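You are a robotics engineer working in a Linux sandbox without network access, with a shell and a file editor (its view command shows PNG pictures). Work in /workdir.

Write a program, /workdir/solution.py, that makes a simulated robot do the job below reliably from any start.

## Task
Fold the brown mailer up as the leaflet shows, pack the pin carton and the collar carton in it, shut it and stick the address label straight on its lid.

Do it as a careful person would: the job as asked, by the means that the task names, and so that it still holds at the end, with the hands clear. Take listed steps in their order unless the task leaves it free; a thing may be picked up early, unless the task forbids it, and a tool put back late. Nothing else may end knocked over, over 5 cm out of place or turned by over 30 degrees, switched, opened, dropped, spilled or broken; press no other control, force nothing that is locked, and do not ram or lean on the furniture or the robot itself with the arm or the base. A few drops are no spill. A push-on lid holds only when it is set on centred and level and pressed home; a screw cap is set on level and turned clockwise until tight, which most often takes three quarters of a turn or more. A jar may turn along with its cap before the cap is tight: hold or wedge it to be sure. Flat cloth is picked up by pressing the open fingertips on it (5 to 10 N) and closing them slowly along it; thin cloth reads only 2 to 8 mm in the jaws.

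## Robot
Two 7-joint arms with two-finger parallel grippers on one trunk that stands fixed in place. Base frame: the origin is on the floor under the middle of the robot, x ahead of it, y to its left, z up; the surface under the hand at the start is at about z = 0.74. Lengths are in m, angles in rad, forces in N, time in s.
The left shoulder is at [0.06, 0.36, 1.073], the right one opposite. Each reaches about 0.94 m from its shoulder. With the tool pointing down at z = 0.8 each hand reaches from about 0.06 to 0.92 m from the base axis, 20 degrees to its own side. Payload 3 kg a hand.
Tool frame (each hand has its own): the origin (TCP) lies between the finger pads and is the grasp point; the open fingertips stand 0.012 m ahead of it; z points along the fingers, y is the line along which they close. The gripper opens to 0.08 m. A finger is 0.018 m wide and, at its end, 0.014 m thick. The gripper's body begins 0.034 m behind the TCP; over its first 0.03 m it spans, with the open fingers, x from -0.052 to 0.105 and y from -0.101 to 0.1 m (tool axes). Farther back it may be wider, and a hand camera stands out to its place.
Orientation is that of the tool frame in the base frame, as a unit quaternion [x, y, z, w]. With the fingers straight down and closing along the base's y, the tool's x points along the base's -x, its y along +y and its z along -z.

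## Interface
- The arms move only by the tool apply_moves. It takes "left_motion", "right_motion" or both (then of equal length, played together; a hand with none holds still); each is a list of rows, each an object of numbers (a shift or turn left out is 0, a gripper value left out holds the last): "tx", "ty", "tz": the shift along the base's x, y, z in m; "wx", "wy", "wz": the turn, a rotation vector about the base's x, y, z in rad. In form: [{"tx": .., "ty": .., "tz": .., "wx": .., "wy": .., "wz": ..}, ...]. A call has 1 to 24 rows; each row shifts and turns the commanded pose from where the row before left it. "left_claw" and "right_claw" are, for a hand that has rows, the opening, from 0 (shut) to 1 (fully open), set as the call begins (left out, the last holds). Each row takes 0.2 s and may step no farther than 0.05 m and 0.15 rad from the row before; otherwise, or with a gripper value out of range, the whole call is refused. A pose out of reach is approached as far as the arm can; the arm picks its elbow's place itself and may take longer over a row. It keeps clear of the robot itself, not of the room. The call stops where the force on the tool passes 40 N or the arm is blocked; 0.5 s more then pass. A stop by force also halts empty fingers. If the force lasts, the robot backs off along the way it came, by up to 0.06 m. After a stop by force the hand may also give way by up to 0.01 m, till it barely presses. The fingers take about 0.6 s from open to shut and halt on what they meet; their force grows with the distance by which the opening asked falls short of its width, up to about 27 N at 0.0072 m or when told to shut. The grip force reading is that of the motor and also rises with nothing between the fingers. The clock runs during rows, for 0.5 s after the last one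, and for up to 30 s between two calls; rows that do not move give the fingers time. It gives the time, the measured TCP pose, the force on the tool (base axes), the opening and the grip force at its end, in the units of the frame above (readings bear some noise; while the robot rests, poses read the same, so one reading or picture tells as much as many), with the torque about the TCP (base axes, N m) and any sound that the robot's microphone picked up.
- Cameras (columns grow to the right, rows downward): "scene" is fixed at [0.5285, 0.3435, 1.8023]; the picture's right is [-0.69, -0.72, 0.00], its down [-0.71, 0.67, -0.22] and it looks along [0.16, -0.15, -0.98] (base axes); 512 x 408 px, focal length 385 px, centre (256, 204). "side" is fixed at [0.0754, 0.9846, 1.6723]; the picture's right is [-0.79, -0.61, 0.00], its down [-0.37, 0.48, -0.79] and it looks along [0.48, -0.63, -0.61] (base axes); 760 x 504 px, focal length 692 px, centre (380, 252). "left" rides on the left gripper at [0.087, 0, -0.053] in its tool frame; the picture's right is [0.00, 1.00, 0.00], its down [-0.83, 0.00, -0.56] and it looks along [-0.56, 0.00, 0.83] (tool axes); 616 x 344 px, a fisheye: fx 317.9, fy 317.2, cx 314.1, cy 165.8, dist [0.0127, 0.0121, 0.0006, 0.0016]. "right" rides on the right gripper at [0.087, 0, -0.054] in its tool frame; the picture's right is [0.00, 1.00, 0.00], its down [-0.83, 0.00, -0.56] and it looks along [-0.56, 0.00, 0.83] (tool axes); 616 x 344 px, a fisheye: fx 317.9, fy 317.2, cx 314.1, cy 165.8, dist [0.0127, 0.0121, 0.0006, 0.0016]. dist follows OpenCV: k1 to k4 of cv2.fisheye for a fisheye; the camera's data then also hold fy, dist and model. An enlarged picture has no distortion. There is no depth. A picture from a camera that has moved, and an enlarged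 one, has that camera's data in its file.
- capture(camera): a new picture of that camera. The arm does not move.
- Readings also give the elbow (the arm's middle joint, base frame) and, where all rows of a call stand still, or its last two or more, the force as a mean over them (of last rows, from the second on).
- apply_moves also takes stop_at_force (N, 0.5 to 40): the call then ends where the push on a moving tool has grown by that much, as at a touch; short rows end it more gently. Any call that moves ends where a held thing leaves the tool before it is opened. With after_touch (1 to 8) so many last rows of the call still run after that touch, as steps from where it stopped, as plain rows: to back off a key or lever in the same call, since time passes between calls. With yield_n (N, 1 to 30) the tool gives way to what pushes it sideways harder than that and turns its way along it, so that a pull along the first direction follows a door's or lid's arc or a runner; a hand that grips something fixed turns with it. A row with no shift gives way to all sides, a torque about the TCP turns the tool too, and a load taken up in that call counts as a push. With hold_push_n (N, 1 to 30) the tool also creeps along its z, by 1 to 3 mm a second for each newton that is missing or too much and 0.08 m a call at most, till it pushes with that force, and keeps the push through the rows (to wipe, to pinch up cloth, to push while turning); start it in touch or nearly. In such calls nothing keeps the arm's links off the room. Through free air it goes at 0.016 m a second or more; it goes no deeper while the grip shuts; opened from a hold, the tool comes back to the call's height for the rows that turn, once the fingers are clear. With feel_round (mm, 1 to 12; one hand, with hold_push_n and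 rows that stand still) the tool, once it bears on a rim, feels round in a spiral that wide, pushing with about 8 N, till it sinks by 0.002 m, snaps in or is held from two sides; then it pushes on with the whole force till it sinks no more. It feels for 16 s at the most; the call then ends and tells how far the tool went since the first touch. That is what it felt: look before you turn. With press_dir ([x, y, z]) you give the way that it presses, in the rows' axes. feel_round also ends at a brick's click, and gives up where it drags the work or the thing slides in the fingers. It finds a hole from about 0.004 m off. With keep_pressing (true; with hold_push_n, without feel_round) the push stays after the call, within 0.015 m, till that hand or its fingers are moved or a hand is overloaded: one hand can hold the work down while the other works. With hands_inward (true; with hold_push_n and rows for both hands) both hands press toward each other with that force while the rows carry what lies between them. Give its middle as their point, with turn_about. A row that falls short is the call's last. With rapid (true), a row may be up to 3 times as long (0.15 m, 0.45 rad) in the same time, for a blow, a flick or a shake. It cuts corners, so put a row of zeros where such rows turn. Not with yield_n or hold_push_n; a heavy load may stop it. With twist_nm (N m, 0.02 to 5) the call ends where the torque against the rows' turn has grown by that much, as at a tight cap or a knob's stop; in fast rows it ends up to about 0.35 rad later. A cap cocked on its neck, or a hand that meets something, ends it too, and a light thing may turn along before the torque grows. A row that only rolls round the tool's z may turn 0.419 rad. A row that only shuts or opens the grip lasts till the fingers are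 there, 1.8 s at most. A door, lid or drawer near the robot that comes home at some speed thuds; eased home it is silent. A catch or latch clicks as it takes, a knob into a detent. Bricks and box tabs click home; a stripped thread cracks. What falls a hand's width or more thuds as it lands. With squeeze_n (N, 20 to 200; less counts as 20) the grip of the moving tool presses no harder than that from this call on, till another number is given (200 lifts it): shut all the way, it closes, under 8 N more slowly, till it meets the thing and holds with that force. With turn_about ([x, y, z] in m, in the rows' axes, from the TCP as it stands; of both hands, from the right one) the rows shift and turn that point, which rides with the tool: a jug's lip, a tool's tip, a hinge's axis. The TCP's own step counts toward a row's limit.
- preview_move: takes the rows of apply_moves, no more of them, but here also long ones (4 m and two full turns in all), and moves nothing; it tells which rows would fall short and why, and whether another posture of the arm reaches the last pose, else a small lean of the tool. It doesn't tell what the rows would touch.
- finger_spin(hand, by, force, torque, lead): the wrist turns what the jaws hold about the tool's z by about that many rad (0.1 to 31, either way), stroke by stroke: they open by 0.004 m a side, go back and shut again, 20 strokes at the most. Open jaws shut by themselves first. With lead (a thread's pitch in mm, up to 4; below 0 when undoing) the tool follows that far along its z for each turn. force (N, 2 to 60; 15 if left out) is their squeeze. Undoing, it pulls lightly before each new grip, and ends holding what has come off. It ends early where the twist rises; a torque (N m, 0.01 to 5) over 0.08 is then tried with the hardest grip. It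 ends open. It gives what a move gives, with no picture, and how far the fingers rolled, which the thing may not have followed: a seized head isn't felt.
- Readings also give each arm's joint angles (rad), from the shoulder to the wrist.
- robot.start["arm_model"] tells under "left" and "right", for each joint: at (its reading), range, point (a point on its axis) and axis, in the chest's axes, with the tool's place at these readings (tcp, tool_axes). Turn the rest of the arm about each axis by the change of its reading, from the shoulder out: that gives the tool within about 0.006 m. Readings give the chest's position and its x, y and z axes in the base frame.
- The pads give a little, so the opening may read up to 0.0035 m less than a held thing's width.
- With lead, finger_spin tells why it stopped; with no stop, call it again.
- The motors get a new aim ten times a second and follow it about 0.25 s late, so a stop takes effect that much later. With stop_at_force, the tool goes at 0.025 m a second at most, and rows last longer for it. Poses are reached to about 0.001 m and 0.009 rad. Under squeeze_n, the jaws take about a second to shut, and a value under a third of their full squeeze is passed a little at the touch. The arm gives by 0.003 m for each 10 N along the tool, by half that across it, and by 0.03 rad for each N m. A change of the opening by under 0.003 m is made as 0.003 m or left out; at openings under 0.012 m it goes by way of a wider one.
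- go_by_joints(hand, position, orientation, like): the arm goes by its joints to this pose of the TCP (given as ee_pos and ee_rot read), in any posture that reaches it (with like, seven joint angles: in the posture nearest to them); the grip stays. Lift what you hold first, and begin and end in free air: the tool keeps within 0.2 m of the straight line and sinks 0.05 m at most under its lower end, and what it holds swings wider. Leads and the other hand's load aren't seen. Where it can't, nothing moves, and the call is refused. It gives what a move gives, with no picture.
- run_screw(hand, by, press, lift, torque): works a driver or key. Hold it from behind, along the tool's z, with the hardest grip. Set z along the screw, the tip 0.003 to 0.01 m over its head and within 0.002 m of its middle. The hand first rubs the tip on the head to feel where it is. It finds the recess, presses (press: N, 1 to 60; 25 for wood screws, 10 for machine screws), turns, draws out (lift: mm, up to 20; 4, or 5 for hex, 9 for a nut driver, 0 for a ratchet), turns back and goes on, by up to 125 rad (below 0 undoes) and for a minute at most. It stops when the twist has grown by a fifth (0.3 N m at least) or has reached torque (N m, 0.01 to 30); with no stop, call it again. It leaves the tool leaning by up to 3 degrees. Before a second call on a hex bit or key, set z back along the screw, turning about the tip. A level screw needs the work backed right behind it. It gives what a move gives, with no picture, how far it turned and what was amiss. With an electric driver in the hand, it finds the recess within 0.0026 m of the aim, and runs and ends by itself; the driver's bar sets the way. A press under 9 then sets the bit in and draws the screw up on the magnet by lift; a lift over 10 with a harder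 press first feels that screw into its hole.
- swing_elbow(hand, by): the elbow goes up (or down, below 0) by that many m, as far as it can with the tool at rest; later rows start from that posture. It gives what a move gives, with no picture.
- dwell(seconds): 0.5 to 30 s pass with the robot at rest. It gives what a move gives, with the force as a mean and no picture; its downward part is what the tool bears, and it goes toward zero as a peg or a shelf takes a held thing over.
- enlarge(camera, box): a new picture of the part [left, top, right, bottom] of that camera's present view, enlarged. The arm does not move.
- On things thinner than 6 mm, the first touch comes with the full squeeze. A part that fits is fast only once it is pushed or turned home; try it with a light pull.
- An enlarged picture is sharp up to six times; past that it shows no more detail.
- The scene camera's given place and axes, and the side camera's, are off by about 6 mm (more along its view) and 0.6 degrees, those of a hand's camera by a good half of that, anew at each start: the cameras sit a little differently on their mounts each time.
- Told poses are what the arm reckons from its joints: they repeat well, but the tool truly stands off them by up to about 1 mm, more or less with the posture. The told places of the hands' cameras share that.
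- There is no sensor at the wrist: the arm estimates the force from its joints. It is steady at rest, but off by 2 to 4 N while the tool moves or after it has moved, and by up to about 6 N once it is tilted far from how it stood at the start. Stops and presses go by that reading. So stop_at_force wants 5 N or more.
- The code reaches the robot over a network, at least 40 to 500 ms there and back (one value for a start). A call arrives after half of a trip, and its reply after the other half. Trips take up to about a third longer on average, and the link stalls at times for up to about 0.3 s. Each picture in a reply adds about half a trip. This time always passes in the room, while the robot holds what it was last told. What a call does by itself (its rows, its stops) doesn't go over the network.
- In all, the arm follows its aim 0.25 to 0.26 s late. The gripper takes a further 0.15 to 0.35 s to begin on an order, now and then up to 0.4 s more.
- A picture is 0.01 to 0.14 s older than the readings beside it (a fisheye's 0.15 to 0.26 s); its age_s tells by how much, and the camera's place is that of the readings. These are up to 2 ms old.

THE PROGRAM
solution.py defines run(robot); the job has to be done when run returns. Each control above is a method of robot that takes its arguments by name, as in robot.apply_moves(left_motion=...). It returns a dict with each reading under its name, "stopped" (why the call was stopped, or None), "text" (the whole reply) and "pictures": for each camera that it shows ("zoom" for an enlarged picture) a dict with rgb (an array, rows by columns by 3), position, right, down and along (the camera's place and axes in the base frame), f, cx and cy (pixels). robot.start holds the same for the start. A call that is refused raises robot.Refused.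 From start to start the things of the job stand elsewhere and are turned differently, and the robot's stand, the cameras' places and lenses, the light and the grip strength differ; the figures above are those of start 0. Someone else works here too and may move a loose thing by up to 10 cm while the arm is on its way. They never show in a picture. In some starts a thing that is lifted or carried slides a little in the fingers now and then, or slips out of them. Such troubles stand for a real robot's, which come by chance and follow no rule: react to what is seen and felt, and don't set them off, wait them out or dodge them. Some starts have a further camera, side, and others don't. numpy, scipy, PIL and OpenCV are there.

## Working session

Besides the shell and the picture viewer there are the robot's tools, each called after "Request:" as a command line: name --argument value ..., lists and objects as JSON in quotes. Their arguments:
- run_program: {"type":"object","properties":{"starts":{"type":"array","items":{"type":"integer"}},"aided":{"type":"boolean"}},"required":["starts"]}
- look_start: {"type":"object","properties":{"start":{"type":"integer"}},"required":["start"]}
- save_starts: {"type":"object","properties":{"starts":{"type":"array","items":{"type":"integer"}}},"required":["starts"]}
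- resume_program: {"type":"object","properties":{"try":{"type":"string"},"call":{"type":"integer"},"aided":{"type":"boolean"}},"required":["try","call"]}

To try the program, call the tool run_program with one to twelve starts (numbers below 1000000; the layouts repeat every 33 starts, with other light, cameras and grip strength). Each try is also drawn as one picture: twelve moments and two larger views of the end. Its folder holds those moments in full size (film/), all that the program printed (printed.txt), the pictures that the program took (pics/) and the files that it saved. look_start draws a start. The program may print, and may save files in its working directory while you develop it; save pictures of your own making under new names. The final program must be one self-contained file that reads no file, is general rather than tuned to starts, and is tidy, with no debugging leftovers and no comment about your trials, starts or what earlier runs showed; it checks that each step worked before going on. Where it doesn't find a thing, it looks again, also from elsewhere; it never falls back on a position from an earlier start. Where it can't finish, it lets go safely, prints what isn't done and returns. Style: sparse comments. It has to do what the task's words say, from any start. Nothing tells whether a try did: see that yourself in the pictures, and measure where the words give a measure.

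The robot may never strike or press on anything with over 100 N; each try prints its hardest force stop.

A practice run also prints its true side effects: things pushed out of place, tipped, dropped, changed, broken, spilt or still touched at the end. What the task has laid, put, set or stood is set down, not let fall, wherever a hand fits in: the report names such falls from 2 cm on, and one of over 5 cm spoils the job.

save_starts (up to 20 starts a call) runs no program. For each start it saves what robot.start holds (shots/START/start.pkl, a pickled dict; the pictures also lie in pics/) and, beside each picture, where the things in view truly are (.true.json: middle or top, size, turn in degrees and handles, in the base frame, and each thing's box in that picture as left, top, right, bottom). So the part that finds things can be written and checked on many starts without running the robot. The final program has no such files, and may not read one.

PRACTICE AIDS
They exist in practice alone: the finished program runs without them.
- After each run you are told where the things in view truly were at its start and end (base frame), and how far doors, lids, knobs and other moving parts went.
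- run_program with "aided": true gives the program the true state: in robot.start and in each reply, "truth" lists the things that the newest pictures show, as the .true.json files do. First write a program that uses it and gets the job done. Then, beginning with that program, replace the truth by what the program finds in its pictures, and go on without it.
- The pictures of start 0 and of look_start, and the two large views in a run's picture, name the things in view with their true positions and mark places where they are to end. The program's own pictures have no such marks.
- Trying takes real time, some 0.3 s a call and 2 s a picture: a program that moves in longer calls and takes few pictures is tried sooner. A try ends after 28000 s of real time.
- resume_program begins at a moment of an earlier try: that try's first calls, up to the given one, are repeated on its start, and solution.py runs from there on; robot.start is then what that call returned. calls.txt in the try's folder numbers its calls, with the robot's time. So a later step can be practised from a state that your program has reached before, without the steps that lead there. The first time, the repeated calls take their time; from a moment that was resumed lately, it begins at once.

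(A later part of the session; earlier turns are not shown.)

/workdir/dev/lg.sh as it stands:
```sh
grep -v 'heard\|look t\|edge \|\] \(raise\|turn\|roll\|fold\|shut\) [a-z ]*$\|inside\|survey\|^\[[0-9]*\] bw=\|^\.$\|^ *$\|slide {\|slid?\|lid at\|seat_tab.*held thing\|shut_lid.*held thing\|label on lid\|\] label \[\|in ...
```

Request:
run_program --starts '[50,55,62,63,35,39,46,49,53,57,61,65]' --aided true

```text
start 50: the program ran to its end; ended at 1356 s after 638 calls; force stops 0; side effects: none; picture: runs/067_start50/film.png
truly, at the start (base frame, m): brown mailer middle [0.762, 0.017, 0.741], turned 79.0 degrees; pin carton middle [0.678, 0.36, 0.75], turned 104.0 degrees; brown mailer inside top [0.758, 0.017, 0.743], turned 79.0 degrees; collar carton middle [0.625, 0.223, 0.749], turned 50.0 degrees; address label middle [0.761, -0.335, 0.815], turned -83.0 degrees; brown mailer left lid wing middle [0.581, -0.05, 0.741], turned to 0.0 degrees (shut 90.0, open 0.0); brown mailer left back ear middle [0.661, -0.073, 0.741], turned to 0.0 degrees (shut 90.0, open 0.0); brown mailer lid middle [0.6, 0.048, 0.741], turned to -0.0 degrees (shut 90.0, open 0.0); brown mailer tuck flap middle [0.524, 0.063, 0.741], turned to -0.0 degrees (shut 90.0, open 0.0); brown mailer left inner wall middle [0.726, -0.169, 0.741], turned to -0.0 degrees (shut 90.0, open 0.0); brown mailer left wall top middle [0.732, -0.135, 0.741], turned to -0.0 degrees (shut 90.0, open 0.0); brown mailer left outer wall middle [0.739, -0.101, 0.741], turned to -0.0 degrees (shut 90.0, open 0.0); brown mailer back wall middle [0.68, 0.033, 0.741], turned to -0.0 degrees (shut 90.0, open 0.0); brown mailer right lid wing middle [0.619, 0.146, 0.741], turned to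 0.0 degrees (shut 90.0, open 0.0); brown mailer left front ear middle [0.821, -0.104, 0.741], turned to -0.0 degrees (shut 90.0, open 0.0); brown mailer right back ear middle [0.702, 0.138, 0.741], turned to 0.0 degrees (shut 90.0, open 0.0)
truly, at the end (base frame, m): brown mailer middle [0.568, 0.005, 0.741], turned -91.0 degrees; pin carton middle [0.572, 0.031, 0.753], turned 178.0 degrees; brown mailer inside top [0.572, 0.005, 0.743], turned -91.0 degrees; collar carton middle [0.571, -0.023, 0.752], turned 179.0 degrees; address label middle [0.569, -0.014, 0.804], turned -90.0 degrees
truly, parts that move: brown mailer left lid wing turns from 90 (shut) to 0 (open) degrees: 0 at the start, 0 to 161.4 on the way, 94 at the end; brown mailer left back ear turns from 90 (shut) to 0 (open) degrees: 0 at the start, -23.3 to 148.9 on the way, 89.5 at the end; brown mailer lid turns from 90 (shut) to 0 (open) degrees: -0 at the start, -2.6 to 91.5 on the way, 91.5 at the end; brown mailer tuck flap turns from 90 (shut) to 0 (open) degrees: -0 at the start, -0 to 114.4 on the way, 88.1 at the end; brown mailer left inner wall turns from 90 (shut) to 0 (open) degrees: -0 at the start, -0 to 110.7 on the way, 87.4 at the end; brown mailer left wall top turns from 90 (shut) to 0 (open) degrees: -0 at the start, -0.3 to 98.1 on the way, 91.9 at the end; brown mailer left outer wall turns from 90 (shut) to 0 (open) degrees: -0 at the start, -1.6 to 90.4 on the way, 89.6 at the end; brown mailer back wall turns from 90 (shut) to 0 (open) degrees: -0 at the start, -0 to 146.5 on the way, 91.2 at the end

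start 55: the program ran to its end; ended at 1443 s after 701 calls; force stops 1, the hardest at 40 N; side effects: none; picture: runs/067_start55/film.png
truly, at the start (base frame, m): brown mailer middle [0.638, 0.187, 0.741], turned -35.0 degrees; pin carton middle [0.531, 0.405, 0.75], turned -151.0 degrees; brown mailer inside top [0.64, 0.19, 0.743], turned -35.0 degrees; collar carton middle [0.796, 0.471, 0.749], turned -180.0 degrees; address label middle [0.608, -0.156, 0.815], turned -75.0 degrees; label feeder middle [0.652, -0.144, 0.777], turned -75.0 degrees; brown mailer right front ear middle [0.679, 0.058, 0.741], turned to -0.0 degrees (shut 90.0, open 0.0); brown mailer left inner wall middle [0.484, 0.296, 0.741], turned to -0.0 degrees (shut 90.0, open 0.0); brown mailer front wall middle [0.59, 0.119, 0.741], turned to 0.0 degrees (shut 90.0, open 0.0); brown mailer right outer wall middle [0.736, 0.117, 0.741], turned to -0.0 degrees (shut 90.0, open 0.0); brown mailer right wall top middle [0.764, 0.097, 0.741], turned to -0.0 degrees (shut 90.0, open 0.0); brown mailer right inner wall middle [0.792, 0.078, 0.741], turned to -0.0 degrees (shut 90.0, open 0.0); brown mailer left wall top middle [0.512, 0.276, 0.741], turned to -0.0 degrees (shut 90.0, open 0.0); brown mailer left outer wall middle [0.54, 0.256, 0.741], turned to -0.0 degrees (shut 90.0, open 0.0); brown mailer left back ear middle [0.597, 0.315, 0.741], turned to 0.0 degrees (shut 90.0, open 0.0); brown mailer right back ear middle [0.773, 0.191, 0.741], turned to 0.0 degrees (shut 90.0, open 0.0)
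truly, at the end (base frame, m): brown mailer middle [0.538, 0.24, 0.741], turned -90.0 degrees; pin carton middle [0.541, 0.266, 0.753], turned 178.0 degrees; brown mailer inside top [0.542, 0.24, 0.743], turned -90.0 degrees; collar carton middle [0.541, 0.212, 0.752], turned 180.0 degrees; address label middle [0.539, 0.223, 0.804], turned -90.0 degrees; brown mailer left wall top middle [0.538, 0.326, 0.805], turned to 90.0 degrees (shut 90.0, open 0.0); brown mailer left front ear middle [0.509, 0.326, 0.772], turned to 89.4 degrees (shut 90.0, open 0.0); brown mailer left outer wall middle [0.538, 0.329, 0.773], turned to 89.6 degrees (shut 90.0, open 0.0); brown mailer left inner wall middle [0.538, 0.322, 0.774], turned to 89.3 degrees (shut 90.0, open 0.0); brown mailer left lid wing middle [0.54, 0.316, 0.779], turned to 93.0 degrees (shut 90.0, open 0.0); brown mailer left back ear middle [0.567, 0.326, 0.771], turned to 89.5 degrees (shut 90.0, open 0.0)
truly, parts that move: brown mailer right front ear turns from 90 (shut) to 0 (open) degrees: -0 at the start, -32.9 to 150.7 on the way, 89.4 at the end; brown mailer left inner wall turns from 90 (shut) to 0 (open) degrees: -0 at the start, -0 to 111.8 on the way, 89.3 at the end; brown mailer front wall turns from 90 (shut) to 0 (open) degrees: 0 at the start, 0 to 148.3 on the way, 89.2 at the end; brown mailer right outer wall turns from 90 (shut) to 0 (open) degrees: -0 at the start, -0.1 to 90.4 on the way, 89.6 at the end; brown mailer right wall top turns from 90 (shut) to 0 (open) degrees: -0 at the start, -0.8 to 95.7 on the way, 90 at the end; brown mailer right inner wall turns from 90 (shut) to 0 (open) degrees: -0 at the start, -0 to 111.6 on the way, 89.4 at the end; brown mailer left wall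 top turns from 90 (shut) to 0 (open) degrees: -0 at the start, -0.8 to 98.2 on the way, 90 at the end; brown mailer left outer wall turns from 90 (shut) to 0 (open) degrees: -0 at the start, -1.1 to 90.4 on the way, 89.6 at the end

start 62: the program ran to its end; ended at 1419 s after 666 calls; force stops 0; side effects: none; picture: runs/067_start62/film.png
truly, at the start (base frame, m): brown mailer middle [0.549, 0.139, 0.741], turned 141.0 degrees; pin carton middle [0.556, 0.499, 0.75], turned -60.0 degrees; brown mailer inside top [0.547, 0.136, 0.743], turned 141.0 degrees; collar carton middle [0.578, 0.396, 0.749], turned -171.0 degrees; address label middle [0.704, -0.221, 0.815], turned -104.0 degrees; brown mailer tuck flap middle [0.397, -0.049, 0.741], turned to -0.0 degrees (shut 90.0, open 0.0); brown mailer lid middle [0.446, 0.012, 0.741], turned to -0.0 degrees (shut 90.0, open 0.0); brown mailer left lid wing middle [0.524, -0.051, 0.741], turned to 0.0 degrees (shut 90.0, open 0.0); brown mailer right lid wing middle [0.368, 0.075, 0.741], turned to 0.0 degrees (shut 90.0, open 0.0); brown mailer back wall middle [0.497, 0.075, 0.741], turned to -0.0 degrees (shut 90.0, open 0.0); brown mailer left back ear middle [0.582, 0.008, 0.741], turned to 0.0 degrees (shut 90.0, open 0.0); brown mailer right front ear middle [0.517, 0.271, 0.741], turned to -0.0 degrees (shut 90.0, open 0.0); brown mailer right back ear middle [0.414, 0.144, 0.741], turned to 0.0 degrees (shut 90.0, open 0.0); brown mailer right wall top middle [0.429, 0.237, 0.741], turned to -0.0 degrees (shut 90.0, open 0.0); brown mailer front wall middle [0.601, 0.204, 0.741], turned to 0.0 degrees (shut 90.0, open 0.0); brown mailer right inner wall middle [0.403, 0.258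, 0.741], turned to -0.0 degrees (shut 90.0, open 0.0)
truly, at the end (base frame, m): brown mailer middle [0.526, 0.111, 0.741], turned -91.0 degrees; pin carton middle [0.53, 0.136, 0.753], turned -1.0 degrees; brown mailer inside top [0.53, 0.111, 0.743], turned -91.0 degrees; collar carton middle [0.528, 0.083, 0.752], turned 179.0 degrees; address label middle [0.526, 0.092, 0.804], turned -91.0 degrees
truly, parts that move: brown mailer tuck flap turns from 90 (shut) to 0 (open) degrees: -0 at the start, -0.1 to 113.3 on the way, 88.1 at the end; brown mailer lid turns from 90 (shut) to 0 (open) degrees: -0 at the start, -3.9 to 91.5 on the way, 91.5 at the end; brown mailer left lid wing turns from 90 (shut) to 0 (open) degrees: 0 at the start, 0 to 158.5 on the way, 92.4 at the end; brown mailer right lid wing turns from 90 (shut) to 0 (open) degrees: 0 at the start, -0.1 to 158.5 on the way, 92.4 at the end; brown mailer back wall turns from 90 (shut) to 0 (open) degrees: -0 at the start, -0.1 to 148 on the way, 91.2 at the end; brown mailer left back ear turns from 90 (shut) to 0 (open) degrees: 0 at the start, -27.6 to 150.1 on the way, 89.5 at the end; brown mailer right front ear turns from 90 (shut) to 0 (open) degrees: -0 at the start, -30.8 to 148.9 on the way, 89.4 at the end; brown mailer right back ear turns from 90 (shut) to 0 (open) degrees: 0 at the start, -27.6 to 149.5 on the way, 89.5 at the end

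start 63: the program ran to its end; ended at 1581 s after 672 calls; force stops 0; side effects: none; picture: runs/067_start63/film.png
truly, at the start (base frame, m): brown mailer middle [0.639, 0.178, 0.741], turned 124.0 degrees; pin carton middle [0.567, 0.478, 0.75], turned -89.0 degrees; brown mailer inside top [0.636, 0.176, 0.743], turned 124.0 degrees; collar carton middle [0.938, 0.34, 0.749], turned -26.0 degrees; address label middle [0.644, -0.134, 0.815], turned -74.0 degrees; brown mailer right inner wall middle [0.533, 0.334, 0.741], turned to -0.0 degrees (shut 90.0, open 0.0); brown mailer left lid wing middle [0.56, 0.003, 0.741], turned to 0.0 degrees (shut 90.0, open 0.0); brown mailer right wall top middle [0.552, 0.306, 0.741], turned to -0.0 degrees (shut 90.0, open 0.0); brown mailer tuck flap middle [0.439, 0.042, 0.741], turned to -0.0 degrees (shut 90.0, open 0.0); brown mailer right outer wall middle [0.572, 0.277, 0.741], turned to -0.0 degrees (shut 90.0, open 0.0); brown mailer right front ear middle [0.646, 0.313, 0.741], turned to -0.0 degrees (shut 90.0, open 0.0); label feeder middle [0.688, -0.122, 0.777], turned -74.0 degrees; brown mailer lid middle [0.503, 0.085, 0.741], turned to -0.0 degrees (shut 90.0, open 0.0); brown mailer right back ear middle [0.511, 0.221, 0.741], turned to 0.0 degrees (shut 90.0, open 0.0); brown mailer left back ear middle [0.632, 0.043, 0.741], turned to 0.0 degrees (shut 90.0, open 0.0); brown mailer back wall middle [0.571, 0.131, 0.741], turned to -0.0 degrees (shut 90.0, open 0.0)
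truly, at the end (base frame, m): brown mailer middle [0.527, 0.238, 0.741], turned -91.0 degrees; pin carton middle [0.532, 0.265, 0.753], turned -3.0 degrees; brown mailer inside top [0.531, 0.238, 0.743], turned -91.0 degrees; collar carton middle [0.53, 0.21, 0.752], turned -1.0 degrees; address label middle [0.528, 0.223, 0.804], turned -91.0 degrees; brown mailer left wall top middle [0.528, 0.324, 0.804], turned to 92.4 degrees (shut 90.0, open 0.0); brown mailer left front ear middle [0.499, 0.324, 0.772], turned to 89.4 degrees (shut 90.0, open 0.0); brown mailer left outer wall middle [0.528, 0.327, 0.773], turned to 89.6 degrees (shut 90.0, open 0.0); brown mailer left inner wall middle [0.528, 0.32, 0.774], turned to 86.9 degrees (shut 90.0, open 0.0); brown mailer left lid wing middle [0.53, 0.314, 0.779], turned to 93.1 degrees (shut 90.0, open 0.0); brown mailer left back ear middle [0.557, 0.323, 0.771], turned to 89.5 degrees (shut 90.0, open 0.0)
truly, parts that move: brown mailer right inner wall turns from 90 (shut) to 0 (open) degrees: -0 at the start, -0 to 111.3 on the way, 89.6 at the end; brown mailer left lid wing turns from 90 (shut) to 0 (open) degrees: 0 at the start, 0 to 158.4 on the way, 93.1 at the end; brown mailer right wall top turns from 90 (shut) to 0 (open) degrees: -0 at the start, -0.7 to 97.1 on the way, 89.7 at the end; brown mailer tuck flap turns from 90 (shut) to 0 (open) degrees: -0 at the start, -0 to 115 on the way, 88.1 at the end; brown mailer right outer wall turns from 90 (shut) to 0 (open) degrees: -0 at the start, -0.1 to 90.4 on the way, 89.6 at the end; brown mailer right front ear turns from 90 (shut) to 0 (open) degrees: -0 at the start, -27.9 to 148.4 on the way, 89.4 at the end; brown mailer lid turns from 90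 (shut) to 0 (open) degrees: -0 at the start, -3.6 to 91.5 on the way, 91.5 at the end; brown mailer right back ear turns from 90 (shut) to 0 (open) degrees: 0 at the start, -23.6 to 151 on the way, 89.5 at the end

start 35: the program ran to its end; ended at 1927 s after 777 calls; force stops 0; side effects: none; picture: runs/067_start35/film.png
truly, at the start (base frame, m): brown mailer middle [0.637, 0.239, 0.741], turned -171.0 degrees; pin carton middle [0.539, 0.488, 0.75], turned 40.0 degrees; brown mailer inside top [0.637, 0.235, 0.743], turned -171.0 degrees; collar carton middle [0.634, 0.409, 0.749], turned 93.0 degrees; address label middle [0.787, -0.2, 0.815], turned -61.0 degrees; brown mailer right front ear middle [0.518, 0.303, 0.741], turned to -0.0 degrees (shut 90.0, open 0.0); brown mailer front wall middle [0.624, 0.321, 0.741], turned to 0.0 degrees (shut 90.0, open 0.0); brown mailer right outer wall middle [0.518, 0.221, 0.741], turned to -0.0 degrees (shut 90.0, open 0.0); brown mailer right wall top middle [0.484, 0.215, 0.741], turned to -0.0 degrees (shut 90.0, open 0.0); brown mailer right inner wall middle [0.45, 0.21, 0.741], turned to -0.0 degrees (shut 90.0, open 0.0); brown mailer right lid wing middle [0.564, 0.061, 0.741], turned to 0.0 degrees (shut 90.0, open 0.0); brown mailer left front ear middle [0.73, 0.337, 0.741], turned to -0.0 degrees (shut 90.0, open 0.0); brown mailer tuck flap middle [0.675, 0.0, 0.741], turned to -0.0 degrees (shut 90.0, open 0.0); brown mailer right back ear middle [0.543, 0.142, 0.741], turned to 0.0 degrees (shut 90.0, open 0.0); brown mailer lid middle [0.663, 0.077, 0.741], turned to -0.0 degrees (shut 90.0, open 0.0); brown mailer back wall middle [0.65, 0.157, 0.741], turned to -0.0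 degrees (shut 90.0, open 0.0)
truly, at the end (base frame, m): brown mailer middle [0.571, 0.013, 0.741], turned -93.0 degrees; pin carton middle [0.578, 0.041, 0.753], turned 176.0 degrees; collar carton middle [0.576, -0.015, 0.752], turned 178.0 degrees; address label middle [0.569, -0.003, 0.804], turned -92.0 degrees
truly, parts that move: brown mailer right front ear turns from 90 (shut) to 0 (open) degrees: -0 at the start, -27.9 to 151.1 on the way, 89.4 at the end; brown mailer front wall turns from 90 (shut) to 0 (open) degrees: 0 at the start, -0.1 to 147.1 on the way, 89.2 at the end; brown mailer right outer wall turns from 90 (shut) to 0 (open) degrees: -0 at the start, -0.1 to 90.4 on the way, 89.6 at the end; brown mailer right wall top turns from 90 (shut) to 0 (open) degrees: -0 at the start, -1.4 to 97.9 on the way, 90.5 at the end; brown mailer right inner wall turns from 90 (shut) to 0 (open) degrees: -0 at the start, -0 to 112.1 on the way, 88.8 at the end; brown mailer right lid wing turns from 90 (shut) to 0 (open) degrees: 0 at the start, 0 to 158.5 on the way, 93.2 at the end; brown mailer left front ear turns from 90 (shut) to 0 (open) degrees: -0 at the start, -27.9 to 152.5 on the way, 89.4 at the end; brown mailer tuck flap turns from 90 (shut) to 0 (open) degrees: -0 at the start, -0.1 to 118.3 on the way, 88.1 at the end

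start 39: the program ran to its end; ended at 1384 s after 647 calls; force stops 0; side effects: none; picture: runs/067_start39/film.png
truly, at the start (base frame, m): brown mailer middle [0.513, 0.05, 0.741], turned -108.0 degrees; pin carton middle [0.61, 0.304, 0.75], turned -82.0 degrees; brown mailer inside top [0.516, 0.048, 0.743], turned -108.0 degrees; collar carton middle [0.604, 0.449, 0.749], turned 35.0 degrees; address label middle [0.675, -0.221, 0.815], turned -88.0 degrees; brown mailer right outer wall middle [0.475, -0.064, 0.741], turned to -0.0 degrees (shut 90.0, open 0.0); brown mailer right wall top middle [0.464, -0.097, 0.741], turned to -0.0 degrees (shut 90.0, open 0.0); brown mailer right inner wall middle [0.453, -0.13, 0.741], turned to -0.0 degrees (shut 90.0, open 0.0); brown mailer right back ear middle [0.556, -0.078, 0.741], turned to 0.0 degrees (shut 90.0, open 0.0); brown mailer right front ear middle [0.401, -0.027, 0.741], turned to -0.0 degrees (shut 90.0, open 0.0); brown mailer back wall middle [0.591, 0.023, 0.741], turned to -0.0 degrees (shut 90.0, open 0.0); brown mailer front wall middle [0.434, 0.076, 0.741], turned to 0.0 degrees (shut 90.0, open 0.0); brown mailer right lid wing middle [0.637, -0.097, 0.741], turned to 0.0 degrees (shut 90.0, open 0.0); brown mailer left inner wall middle [0.572, 0.229, 0.741], turned to -0.0 degrees (shut 90.0, open 0.0); brown mailer lid middle [0.669, -0.003, 0.741], turned to -0.0 degrees (shut 90.0, open 0.0); brown mailer left wall top middle [0.562, 0.196, 0.741], turned to -0.0 degrees (shut 90.0, open 0.0)
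truly, at the end (base frame, m): brown mailer middle [0.563, 0.156, 0.741], turned -90.0 degrees; pin carton middle [0.568, 0.183, 0.753], turned -2.0 degrees; brown mailer inside top [0.567, 0.156, 0.743], turned -90.0 degrees; collar carton middle [0.567, 0.129, 0.752], turned 0.0 degrees; address label middle [0.564, 0.138, 0.804], turned -89.0 degrees
truly, parts that move: brown mailer right outer wall turns from 90 (shut) to 0 (open) degrees: -0 at the start, -0.1 to 90.4 on the way, 89.6 at the end; brown mailer right wall top turns from 90 (shut) to 0 (open) degrees: -0 at the start, -0.7 to 95.5 on the way, 90.2 at the end; brown mailer right inner wall turns from 90 (shut) to 0 (open) degrees: -0 at the start, -0 to 110.9 on the way, 89.1 at the end; brown mailer right back ear turns from 90 (shut) to 0 (open) degrees: 0 at the start, -23.4 to 149.4 on the way, 89.5 at the end; brown mailer right front ear turns from 90 (shut) to 0 (open) degrees: -0 at the start, -52 to 151.5 on the way, 89.4 at the end; brown mailer back wall turns from 90 (shut) to 0 (open) degrees: -0 at the start, -0 to 146.5 on the way, 91.2 at the end; brown mailer front wall turns from 90 (shut) to 0 (open) degrees: 0 at the start, 0 to 153.3 on the way, 89.2 at the end; brown mailer right lid wing turns from 90 (shut) to 0 (open) degrees: 0 at the start, -0.4 to 158.1 on the way, 91.9 at the end

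start 46: the program ran to its end; ended at 1438 s after 647 calls; force stops 1, the hardest at 40 N; side effects: none; picture: runs/067_start46/film.png
truly, at the start (base frame, m): brown mailer middle [0.531, -0.104, 0.741], turned -22.0 degrees; pin carton middle [0.482, 0.311, 0.75], turned -90.0 degrees; brown mailer inside top [0.532, -0.101, 0.743], turned -22.0 degrees; collar carton middle [0.575, 0.305, 0.749], turned 40.0 degrees; address label middle [0.48, -0.363, 0.815], turned -50.0 degrees; label feeder middle [0.515, -0.334, 0.777], turned -50.0 degrees; brown mailer right front ear middle [0.601, -0.22, 0.741], turned to -0.0 degrees (shut 90.0, open 0.0); brown mailer front wall middle [0.5, -0.181, 0.741], turned to 0.0 degrees (shut 90.0, open 0.0); brown mailer right outer wall middle [0.642, -0.149, 0.741], turned to -0.0 degrees (shut 90.0, open 0.0); brown mailer right wall top middle [0.675, -0.162, 0.741], turned to -0.0 degrees (shut 90.0, open 0.0); brown mailer right inner wall middle [0.706, -0.174, 0.741], turned to -0.0 degrees (shut 90.0, open 0.0); brown mailer left front ear middle [0.401, -0.14, 0.741], turned to -0.0 degrees (shut 90.0, open 0.0); brown mailer right back ear middle [0.661, -0.068, 0.741], turned to 0.0 degrees (shut 90.0, open 0.0); brown mailer tuck flap middle [0.621, 0.121, 0.741], turned to -0.0 degrees (shut 90.0, open 0.0); brown mailer back wall middle [0.562, -0.027, 0.741], turned to -0.0 degrees (shut 90.0, open 0.0); brown mailer left lid wing middle [0.499, 0.085, 0.741], turned to 0.0 degrees (shut 90.0, open 0.0)
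truly, at the end (base frame, m): brown mailer middle [0.534, 0.104, 0.741], turned -89.0 degrees; pin carton middle [0.538, 0.132, 0.753], turned -1.0 degrees; brown mailer inside top [0.538, 0.104, 0.743], turned -89.0 degrees; collar carton middle [0.538, 0.076, 0.752], turned -180.0 degrees; address label middle [0.536, 0.086, 0.804], turned -89.0 degrees; label feeder middle [0.515, -0.334, 0.777], turned -50.0 degrees
truly, parts that move: brown mailer right front ear turns from 90 (shut) to 0 (open) degrees: -0 at the start, -35.5 to 149.5 on the way, 89.4 at the end; brown mailer front wall turns from 90 (shut) to 0 (open) degrees: 0 at the start, 0 to 149 on the way, 89.2 at the end; brown mailer right outer wall turns from 90 (shut) to 0 (open) degrees: -0 at the start, -0.1 to 90.4 on the way, 89.6 at the end; brown mailer right wall top turns from 90 (shut) to 0 (open) degrees: -0 at the start, -0.5 to 96.6 on the way, 90.2 at the end; brown mailer right inner wall turns from 90 (shut) to 0 (open) degrees: -0 at the start, -0 to 110.1 on the way, 89.1 at the end; brown mailer left front ear turns from 90 (shut) to 0 (open) degrees: -0 at the start, -35.5 to 152.1 on the way, 89.4 at the end; brown mailer right back ear turns from 90 (shut) to 0 (open) degrees: 0 at the start, -25.7 to 147.6 on the way, 89.5 at the end; brown mailer tuck flap turns from 90 (shut) to 0 (open) degrees: -0 at the start, -0.1 to 114 on the way, 88.1 at the end

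start 49: the program ran to its end; ended at 1332 s after 615 calls; force stops 0; side effects: none; picture: runs/067_start49/film.png
truly, at the start (base frame, m): brown mailer middle [0.489, 0.067, 0.741], turned -105.0 degrees; pin carton middle [0.475, 0.474, 0.75], turned -140.0 degrees; brown mailer inside top [0.493, 0.066, 0.743], turned -105.0 degrees; collar carton middle [0.687, 0.289, 0.749], turned -47.0 degrees; address label middle [0.484, -0.216, 0.815], turned -73.0 degrees; brown mailer right back ear middle [0.539, -0.058, 0.741], turned to 0.0 degrees (shut 90.0, open 0.0); brown mailer right lid wing middle [0.621, -0.073, 0.741], turned to 0.0 degrees (shut 90.0, open 0.0); brown mailer back wall middle [0.569, 0.045, 0.741], turned to -0.0 degrees (shut 90.0, open 0.0); brown mailer right outer wall middle [0.457, -0.049, 0.741], turned to -0.0 degrees (shut 90.0, open 0.0); label feeder middle [0.527, -0.203, 0.777], turned -73.0 degrees; brown mailer right wall top middle [0.448, -0.082, 0.741], turned to -0.0 degrees (shut 90.0, open 0.0); brown mailer lid middle [0.647, 0.024, 0.741], turned to -0.0 degrees (shut 90.0, open 0.0); brown mailer right inner wall middle [0.439, -0.115, 0.741], turned to -0.0 degrees (shut 90.0, open 0.0); brown mailer right front ear middle [0.382, -0.015, 0.741], turned to -0.0 degrees (shut 90.0, open 0.0); brown mailer left inner wall middle [0.539, 0.249, 0.741], turned to -0.0 degrees (shut 90.0, open 0.0); brown mailer tuck flap middle [0.722, 0.003, 0.741], turned to -0.0 degrees (shut 90.0, open 0.0)
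truly, at the end (base frame, m): brown mailer middle [0.534, 0.229, 0.741], turned -88.0 degrees; pin carton middle [0.536, 0.255, 0.753], turned -179.0 degrees; brown mailer inside top [0.538, 0.229, 0.743], turned -88.0 degrees; collar carton middle [0.538, 0.201, 0.752], turned 2.0 degrees; address label middle [0.536, 0.211, 0.804], turned -87.0 degrees; brown mailer left wall top middle [0.531, 0.314, 0.804], turned to 91.6 degrees (shut 90.0, open 0.0); brown mailer left front ear middle [0.501, 0.313, 0.772], turned to 89.4 degrees (shut 90.0, open 0.0); brown mailer left outer wall middle [0.53, 0.318, 0.773], turned to 89.6 degrees (shut 90.0, open 0.0); brown mailer left inner wall middle [0.531, 0.31, 0.774], turned to 87.7 degrees (shut 90.0, open 0.0); brown mailer left lid wing middle [0.532, 0.305, 0.779], turned to 91.9 degrees (shut 90.0, open 0.0); brown mailer left back ear middle [0.559, 0.315, 0.771], turned to 89.5 degrees (shut 90.0, open 0.0)
truly, parts that move: brown mailer right back ear turns from 90 (shut) to 0 (open) degrees: 0 at the start, -25.9 to 147.2 on the way, 89.5 at the end; brown mailer right lid wing turns from 90 (shut) to 0 (open) degrees: 0 at the start, 0 to 157.9 on the way, 92 at the end; brown mailer back wall turns from 90 (shut) to 0 (open) degrees: -0 at the start, -0.1 to 147.4 on the way, 91.2 at the end; brown mailer right outer wall turns from 90 (shut) to 0 (open) degrees: -0 at the start, -0.1 to 90.4 on the way, 89.6 at the end; brown mailer right wall top turns from 90 (shut) to 0 (open) degrees: -0 at the start, -0.3 to 97.3 on the way, 90.5 at the end; brown mailer lid turns from 90 (shut) to 0 (open) degrees: -0 at the start, -0.7 to 91.5 on the way, 91.5 at the end; brown mailer right inner wall turns from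 90 (shut) to 0 (open) degrees: -0 at the start, -0 to 111.8 on the way, 88.9 at the end; brown mailer right front ear turns from 90 (shut) to 0 (open) degrees: -0 at the start, -41.2 to 151.5 on the way, 89.4 at the end

start 53: the program ran to its end; ended at 1574 s after 649 calls; force stops 1, the hardest at 40 N; side effects: none; picture: runs/067_start53/film.png
truly, at the start (base frame, m): brown mailer middle [0.579, 0.04, 0.741], turned -162.0 degrees; pin carton middle [0.508, 0.348, 0.75], turned -19.0 degrees; brown mailer inside top [0.581, 0.036, 0.743], turned -162.0 degrees; collar carton middle [0.666, 0.304, 0.749], turned 103.0 degrees; address label middle [0.598, -0.353, 0.815], turned -55.0 degrees; brown mailer lid middle [0.631, -0.116, 0.741], turned to -0.0 degrees (shut 90.0, open 0.0); brown mailer tuck flap middle [0.655, -0.19, 0.741], turned to -0.0 degrees (shut 90.0, open 0.0); brown mailer right lid wing middle [0.536, -0.148, 0.741], turned to 0.0 degrees (shut 90.0, open 0.0); label feeder middle [0.634, -0.327, 0.777], turned -55.0 degrees; brown mailer back wall middle [0.605, -0.039, 0.741], turned to -0.0 degrees (shut 90.0, open 0.0); brown mailer left lid wing middle [0.726, -0.085, 0.741], turned to 0.0 degrees (shut 90.0, open 0.0); brown mailer right back ear middle [0.503, -0.071, 0.741], turned to 0.0 degrees (shut 90.0, open 0.0); brown mailer left back ear middle [0.707, -0.004, 0.741], turned to 0.0 degrees (shut 90.0, open 0.0); brown mailer right outer wall middle [0.465, 0.002, 0.741], turned to -0.0 degrees (shut 90.0, open 0.0); brown mailer right wall top middle [0.432, -0.009, 0.741], turned to -0.0 degrees (shut 90.0, open 0.0); brown mailer left outer wall middle [0.693, 0.077, 0.741], turned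 to -0.0 degrees (shut 90.0, open 0.0)
truly, at the end (base frame, m): brown mailer middle [0.527, 0.058, 0.741], turned -90.0 degrees; pin carton middle [0.533, 0.083, 0.753], turned -1.0 degrees; brown mailer inside top [0.531, 0.058, 0.743], turned -90.0 degrees; collar carton middle [0.533, 0.03, 0.752], turned 180.0 degrees; address label middle [0.529, 0.041, 0.804], turned -90.0 degrees; label feeder middle [0.634, -0.327, 0.777], turned -55.0 degrees
truly, parts that move: brown mailer lid turns from 90 (shut) to 0 (open) degrees: -0 at the start, -3.9 to 91.5 on the way, 91.5 at the end; brown mailer tuck flap turns from 90 (shut) to 0 (open) degrees: -0 at the start, -0 to 115.4 on the way, 88.1 at the end; brown mailer right lid wing turns from 90 (shut) to 0 (open) degrees: 0 at the start, 0 to 159.2 on the way, 92.7 at the end; brown mailer back wall turns from 90 (shut) to 0 (open) degrees: -0 at the start, -0.1 to 147.7 on the way, 91.2 at the end; brown mailer left lid wing turns from 90 (shut) to 0 (open) degrees: 0 at the start, 0 to 159 on the way, 91.4 at the end; brown mailer right back ear turns from 90 (shut) to 0 (open) degrees: 0 at the start, -26.9 to 150.3 on the way, 89.5 at the end; brown mailer left back ear turns from 90 (shut) to 0 (open) degrees: 0 at the start, -26.9 to 150.1 on the way, 89.5 at the end; brown mailer right outer wall turns from 90 (shut) to 0 (open) degrees: -0 at the start, -0.1 to 90.4 on the way, 89.6 at the end

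start 57: the program ran to its end; ended at 1412 s after 663 calls; force stops 0; side effects: none; picture: runs/067_start57/film.png
truly, at the start (base frame, m): brown mailer middle [0.647, 0.074, 0.741], turned 109.0 degrees; pin carton middle [0.621, 0.402, 0.75], turned 172.0 degrees; brown mailer inside top [0.643, 0.073, 0.743], turned 109.0 degrees; collar carton middle [0.479, 0.26, 0.749], turned -150.0 degrees; address label middle [0.601, -0.253, 0.815], turned -61.0 degrees; brown mailer left lid wing middle [0.524, -0.074, 0.741], turned to 0.0 degrees (shut 90.0, open 0.0); label feeder middle [0.64, -0.231, 0.777], turned -61.0 degrees; brown mailer left back ear middle [0.605, -0.054, 0.741], turned to 0.0 degrees (shut 90.0, open 0.0); brown mailer tuck flap middle [0.418, -0.004, 0.741], turned to -0.0 degrees (shut 90.0, open 0.0); brown mailer lid middle [0.491, 0.021, 0.741], turned to -0.0 degrees (shut 90.0, open 0.0); brown mailer back wall middle [0.568, 0.047, 0.741], turned to -0.0 degrees (shut 90.0, open 0.0); brown mailer left wall top middle [0.697, -0.072, 0.741], turned to -0.0 degrees (shut 90.0, open 0.0); brown mailer left inner wall middle [0.708, -0.104, 0.741], turned to -0.0 degrees (shut 90.0, open 0.0); brown mailer left outer wall middle [0.686, -0.039, 0.741], turned to -0.0 degrees (shut 90.0, open 0.0); brown mailer right inner wall middle [0.586, 0.253, 0.741], turned to -0.0 degrees (shut 90.0, open 0.0); brown mailer right wall top middle [0.597, 0.221, 0.741], turned to -0.0 degrees (shut 90.0, open 0.0)
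truly, at the end (base frame, m): brown mailer middle [0.527, 0.146, 0.741], turned -90.0 degrees; pin carton middle [0.533, 0.173, 0.753], turned 178.0 degrees; brown mailer inside top [0.531, 0.146, 0.743], turned -90.0 degrees; collar carton middle [0.531, 0.118, 0.752], turned 179.0 degrees; address label middle [0.528, 0.13, 0.804], turned -91.0 degrees
truly, parts that move: brown mailer left lid wing turns from 90 (shut) to 0 (open) degrees: 0 at the start, 0 to 157.5 on the way, 92 at the end; brown mailer left back ear turns from 90 (shut) to 0 (open) degrees: 0 at the start, -26.9 to 150.9 on the way, 89.5 at the end; brown mailer tuck flap turns from 90 (shut) to 0 (open) degrees: -0 at the start, -0 to 113.3 on the way, 88.1 at the end; brown mailer lid turns from 90 (shut) to 0 (open) degrees: -0 at the start, -2.6 to 91.5 on the way, 91.5 at the end; brown mailer back wall turns from 90 (shut) to 0 (open) degrees: -0 at the start, -0.1 to 147.8 on the way, 91.2 at the end; brown mailer left wall top turns from 90 (shut) to 0 (open) degrees: -0 at the start, -0.6 to 98 on the way, 92.6 at the end; brown mailer left inner wall turns from 90 (shut) to 0 (open) degrees: -0 at the start, -0 to 109.5 on the way, 86.7 at the end; brown mailer left outer wall turns from 90 (shut) to 0 (open) degrees: -0 at the start, -1.9 to 90.4 on the way, 89.6 at the end

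start 61: the program ran to its end; ended at 1390 s after 680 calls; force stops 0; side effects: none; picture: runs/067_start61/film.png
truly, at the start (base frame, m): brown mailer middle [0.579, -0.011, 0.741], turned -34.0 degrees; pin carton middle [0.591, 0.33, 0.75], turned 95.0 degrees; brown mailer inside top [0.581, -0.007, 0.743], turned -34.0 degrees; collar carton middle [0.555, 0.467, 0.749], turned 70.0 degrees; address label middle [0.515, -0.243, 0.815], turned -102.0 degrees; label feeder middle [0.559, -0.253, 0.777], turned -102.0 degrees; brown mailer left lid wing middle [0.589, 0.182, 0.741], turned to 0.0 degrees (shut 90.0, open 0.0); brown mailer front wall middle [0.533, -0.079, 0.741], turned to 0.0 degrees (shut 90.0, open 0.0); brown mailer right front ear middle [0.622, -0.139, 0.741], turned to -0.0 degrees (shut 90.0, open 0.0); brown mailer tuck flap middle [0.715, 0.19, 0.741], turned to -0.0 degrees (shut 90.0, open 0.0); brown mailer right outer wall middle [0.678, -0.078, 0.741], turned to -0.0 degrees (shut 90.0, open 0.0); brown mailer left front ear middle [0.444, -0.018, 0.741], turned to -0.0 degrees (shut 90.0, open 0.0); brown mailer right wall top middle [0.707, -0.098, 0.741], turned to -0.0 degrees (shut 90.0, open 0.0); brown mailer left back ear middle [0.536, 0.117, 0.741], turned to 0.0 degrees (shut 90.0, open 0.0); brown mailer lid middle [0.672, 0.125, 0.741], turned to -0.0 degrees (shut 90.0, open 0.0); brown mailer right inner wall middle [0.735, -0.117, 0.741], turned to -0.0 degrees (shut 90.0, open 0.0)
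truly, at the end (base frame, m): brown mailer middle [0.524, 0.187, 0.741], turned -88.0 degrees; pin carton middle [0.528, 0.214, 0.753], turned -179.0 degrees; brown mailer inside top [0.528, 0.187, 0.743], turned -88.0 degrees; collar carton middle [0.53, 0.158, 0.752], turned -178.0 degrees; address label middle [0.525, 0.17, 0.804], turned -88.0 degrees; brown mailer left wall top middle [0.522, 0.272, 0.805], turned to 88.1 degrees (shut 90.0, open 0.0); label feeder middle [0.559, -0.253, 0.777], turned -102.0 degrees
truly, parts that move: brown mailer left lid wing turns from 90 (shut) to 0 (open) degrees: 0 at the start, -0.5 to 158.1 on the way, 92.3 at the end; brown mailer front wall turns from 90 (shut) to 0 (open) degrees: 0 at the start, 0 to 152.6 on the way, 89.2 at the end; brown mailer right front ear turns from 90 (shut) to 0 (open) degrees: -0 at the start, -49.6 to 151.7 on the way, 89.4 at the end; brown mailer tuck flap turns from 90 (shut) to 0 (open) degrees: -0 at the start, -0 to 118 on the way, 88.1 at the end; brown mailer right outer wall turns from 90 (shut) to 0 (open) degrees: -0 at the start, -0.1 to 90.4 on the way, 89.6 at the end; brown mailer left front ear turns from 90 (shut) to 0 (open) degrees: -0 at the start, -49.6 to 152.7 on the way, 89.4 at the end; brown mailer right wall top turns from 90 (shut) to 0 (open) degrees: -0 at the start, -0.3 to 92.5 on the way, 88.8 at the end; brown mailer left back ear turns from 90 (shut) to 0 (open) degrees: 0 at the start, -23 to 148.1 on the way, 89.5 at the end

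start 65: the program ran to its end; ended at 1628 s after 655 calls; force stops 0; side effects: none; picture: runs/067_start65/film.png
truly, at the start (base frame, m): brown mailer middle [0.525, 0.106, 0.741], turned 147.0 degrees; pin carton middle [0.667, 0.397, 0.75], turned 56.0 degrees; brown mailer inside top [0.522, 0.102, 0.743], turned 147.0 degrees; collar carton middle [0.466, 0.355, 0.749], turned 161.0 degrees; address label middle [0.695, -0.353, 0.815], turned -60.0 degrees; brown mailer right front ear middle [0.479, 0.233, 0.741], turned to -0.0 degrees (shut 90.0, open 0.0); brown mailer right wall top middle [0.395, 0.19, 0.741], turned to -0.0 degrees (shut 90.0, open 0.0); brown mailer right outer wall middle [0.424, 0.171, 0.741], turned to -0.0 degrees (shut 90.0, open 0.0); brown mailer right inner wall middle [0.366, 0.209, 0.741], turned to -0.0 degrees (shut 90.0, open 0.0); brown mailer lid middle [0.435, -0.032, 0.741], turned to -0.0 degrees (shut 90.0, open 0.0); brown mailer left lid wing middle [0.519, -0.087, 0.741], turned to 0.0 degrees (shut 90.0, open 0.0); brown mailer back wall middle [0.479, 0.036, 0.741], turned to -0.0 degrees (shut 90.0, open 0.0); brown mailer left back ear middle [0.57, -0.021, 0.741], turned to 0.0 degrees (shut 90.0, open 0.0); brown mailer front wall middle [0.57, 0.175, 0.741], turned to 0.0 degrees (shut 90.0, open 0.0); brown mailer tuck flap middle [0.392, -0.097, 0.741], turned to -0.0 degrees (shut 90.0, open 0.0); brown mailer right lid wing middle [0.351, 0.022, 0.741], turned to 0.0 degrees (shut 90.0, open 0.0)
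truly, at the end (base frame, m): brown mailer middle [0.549, 0.024, 0.741], turned -89.0 degrees; pin carton middle [0.553, 0.051, 0.753], turned 179.0 degrees; brown mailer inside top [0.553, 0.024, 0.743], turned -89.0 degrees; collar carton middle [0.553, -0.003, 0.752], turned 180.0 degrees; address label middle [0.549, 0.006, 0.804], turned -89.0 degrees
truly, parts that move: brown mailer right front ear turns from 90 (shut) to 0 (open) degrees: -0 at the start, -48.5 to 151.4 on the way, 89.4 at the end; brown mailer right wall top turns from 90 (shut) to 0 (open) degrees: -0 at the start, -0.6 to 97.6 on the way, 90.7 at the end; brown mailer right outer wall turns from 90 (shut) to 0 (open) degrees: -0 at the start, -0.1 to 90.4 on the way, 89.6 at the end; brown mailer right inner wall turns from 90 (shut) to 0 (open) degrees: -0 at the start, -0 to 110.6 on the way, 88.6 at the end; brown mailer lid turns from 90 (shut) to 0 (open) degrees: -0 at the start, -1.9 to 91.5 on the way, 91.5 at the end; brown mailer left lid wing turns from 90 (shut) to 0 (open) degrees: 0 at the start, 0 to 159 on the way, 93.1 at the end; brown mailer back wall turns from 90 (shut) to 0 (open) degrees: -0 at the start, -0.1 to 146.7 on the way, 91.2 at the end; brown mailer left back ear turns from 90 (shut) to 0 (open) degrees: 0 at the start, -24.2 to 150.1 on the way, 89.5 at the end
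```

```bash
cd /workdir; for s in 50 55 62 63 35 39 46 49 53 57 61 65; do echo "== $s"; bash dev/lg.sh 067_start$s 150; done
```

```text
== 50
[405]   STOPPED ['pack_carton'] stopped in row 12 (left hand): the held thing left the tool; the commanded pose is now the measured one
[405] pack the pin carton: the left hand was stopped
[638] end address label [19.  1. 64.] yaw 1.0 tilt 3
== 55
[35]   STOPPED ['set_down'] stopped in row 17 (left hand): the held thing left the tool; the commanded pose is now the measured one
[35] set the collar carton aside: the left hand was stopped
[134]   STOPPED ['touch_down'] stopped in row 7 (left hand): the force on the tool passed its limit at 40 N (the readings are from after the 
[670]   > ['ready'] right hand out of reach, approached as far as the arm can: row 1 (row 1: the arm would meet the other arm; short by 0.02 m and 0.0
[701] end address label [17.  1. 64.] yaw 0.0 tilt 3
== 62
[48]   STOPPED ['set_down'] stopped in row 9 (left hand): the held thing left the tool; the commanded pose is now the measured one
[48] set the collar carton aside: the left hand was stopped
[59]   STOPPED ['set_down'] stopped in row 6 (left hand): the held thing left the tool; the commanded pose is now the measured one
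[59] set the collar carton aside: the left hand was stopped
[666] end address label [19.  0. 64.] yaw 0.0 tilt 3
== 63
[641]   > ['ready'] right hand out of reach, approached as far as the arm can: row 1 (row 1: the arm would meet the other arm; short by 0.036 m and 0.
[672] end address label [15.  1. 64.] yaw 0.0 tilt 3
== 35
[777] end address label [16. -1. 64.] yaw 1.0 tilt 3
== 39
[647] end address label [18.  1. 64.] yaw 1.0 tilt 3
== 46
[100]   STOPPED ['touch_down'] stopped in row 9 (right hand): the force on the tool passed its limit at 40 N (the readings are from after the
[594]   REFUSED go_by_joints right [0.48, 0.08, 0.99] it found no way there; nothing moved
[647] end address label [18.  2. 64.] yaw 0.0 tilt 3
== 49
[584]   > ['ready'] right hand out of reach, approached as far as the arm can: row 1 (row 1: the arm would meet the other arm; short by 0.008 m and 0.
[615] end address label [18.  1. 64.] yaw 1.0 tilt 3
== 53
[72]   STOPPED ['touch_down'] stopped in row 8 (right hand): the force on the tool passed its limit at 40 N (the readings are from after the
[649] end address label [17.  2. 64.] yaw 0.0 tilt 3
== 57
[632]   > ['ready'] right hand out of reach, approached as far as the arm can: row 5 (row 5: the arm would meet the other arm; short by 0.003 m and 0.
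[663] end address label [16.  1. 64.] yaw -1.0 tilt 3
== 61
[47] set the collar carton aside: the fingers missed the collar carton
[127]   > ['ready'] left hand out of reach, approached as far as the arm can: row 3 (row 3: the arm would meet the other arm; short by 0.026 m and 0.0
[680] end address label [17.  0. 64.] yaw 0.0 tilt 3
== 65
[194]    unmoved [  0. 227.]
[601]   REFUSED go_by_joints right [0.5, 0.01, 0.99] it found no way there; nothing moved
[655] end address label [18. -0. 64.] yaw 0.0 tilt 3
```

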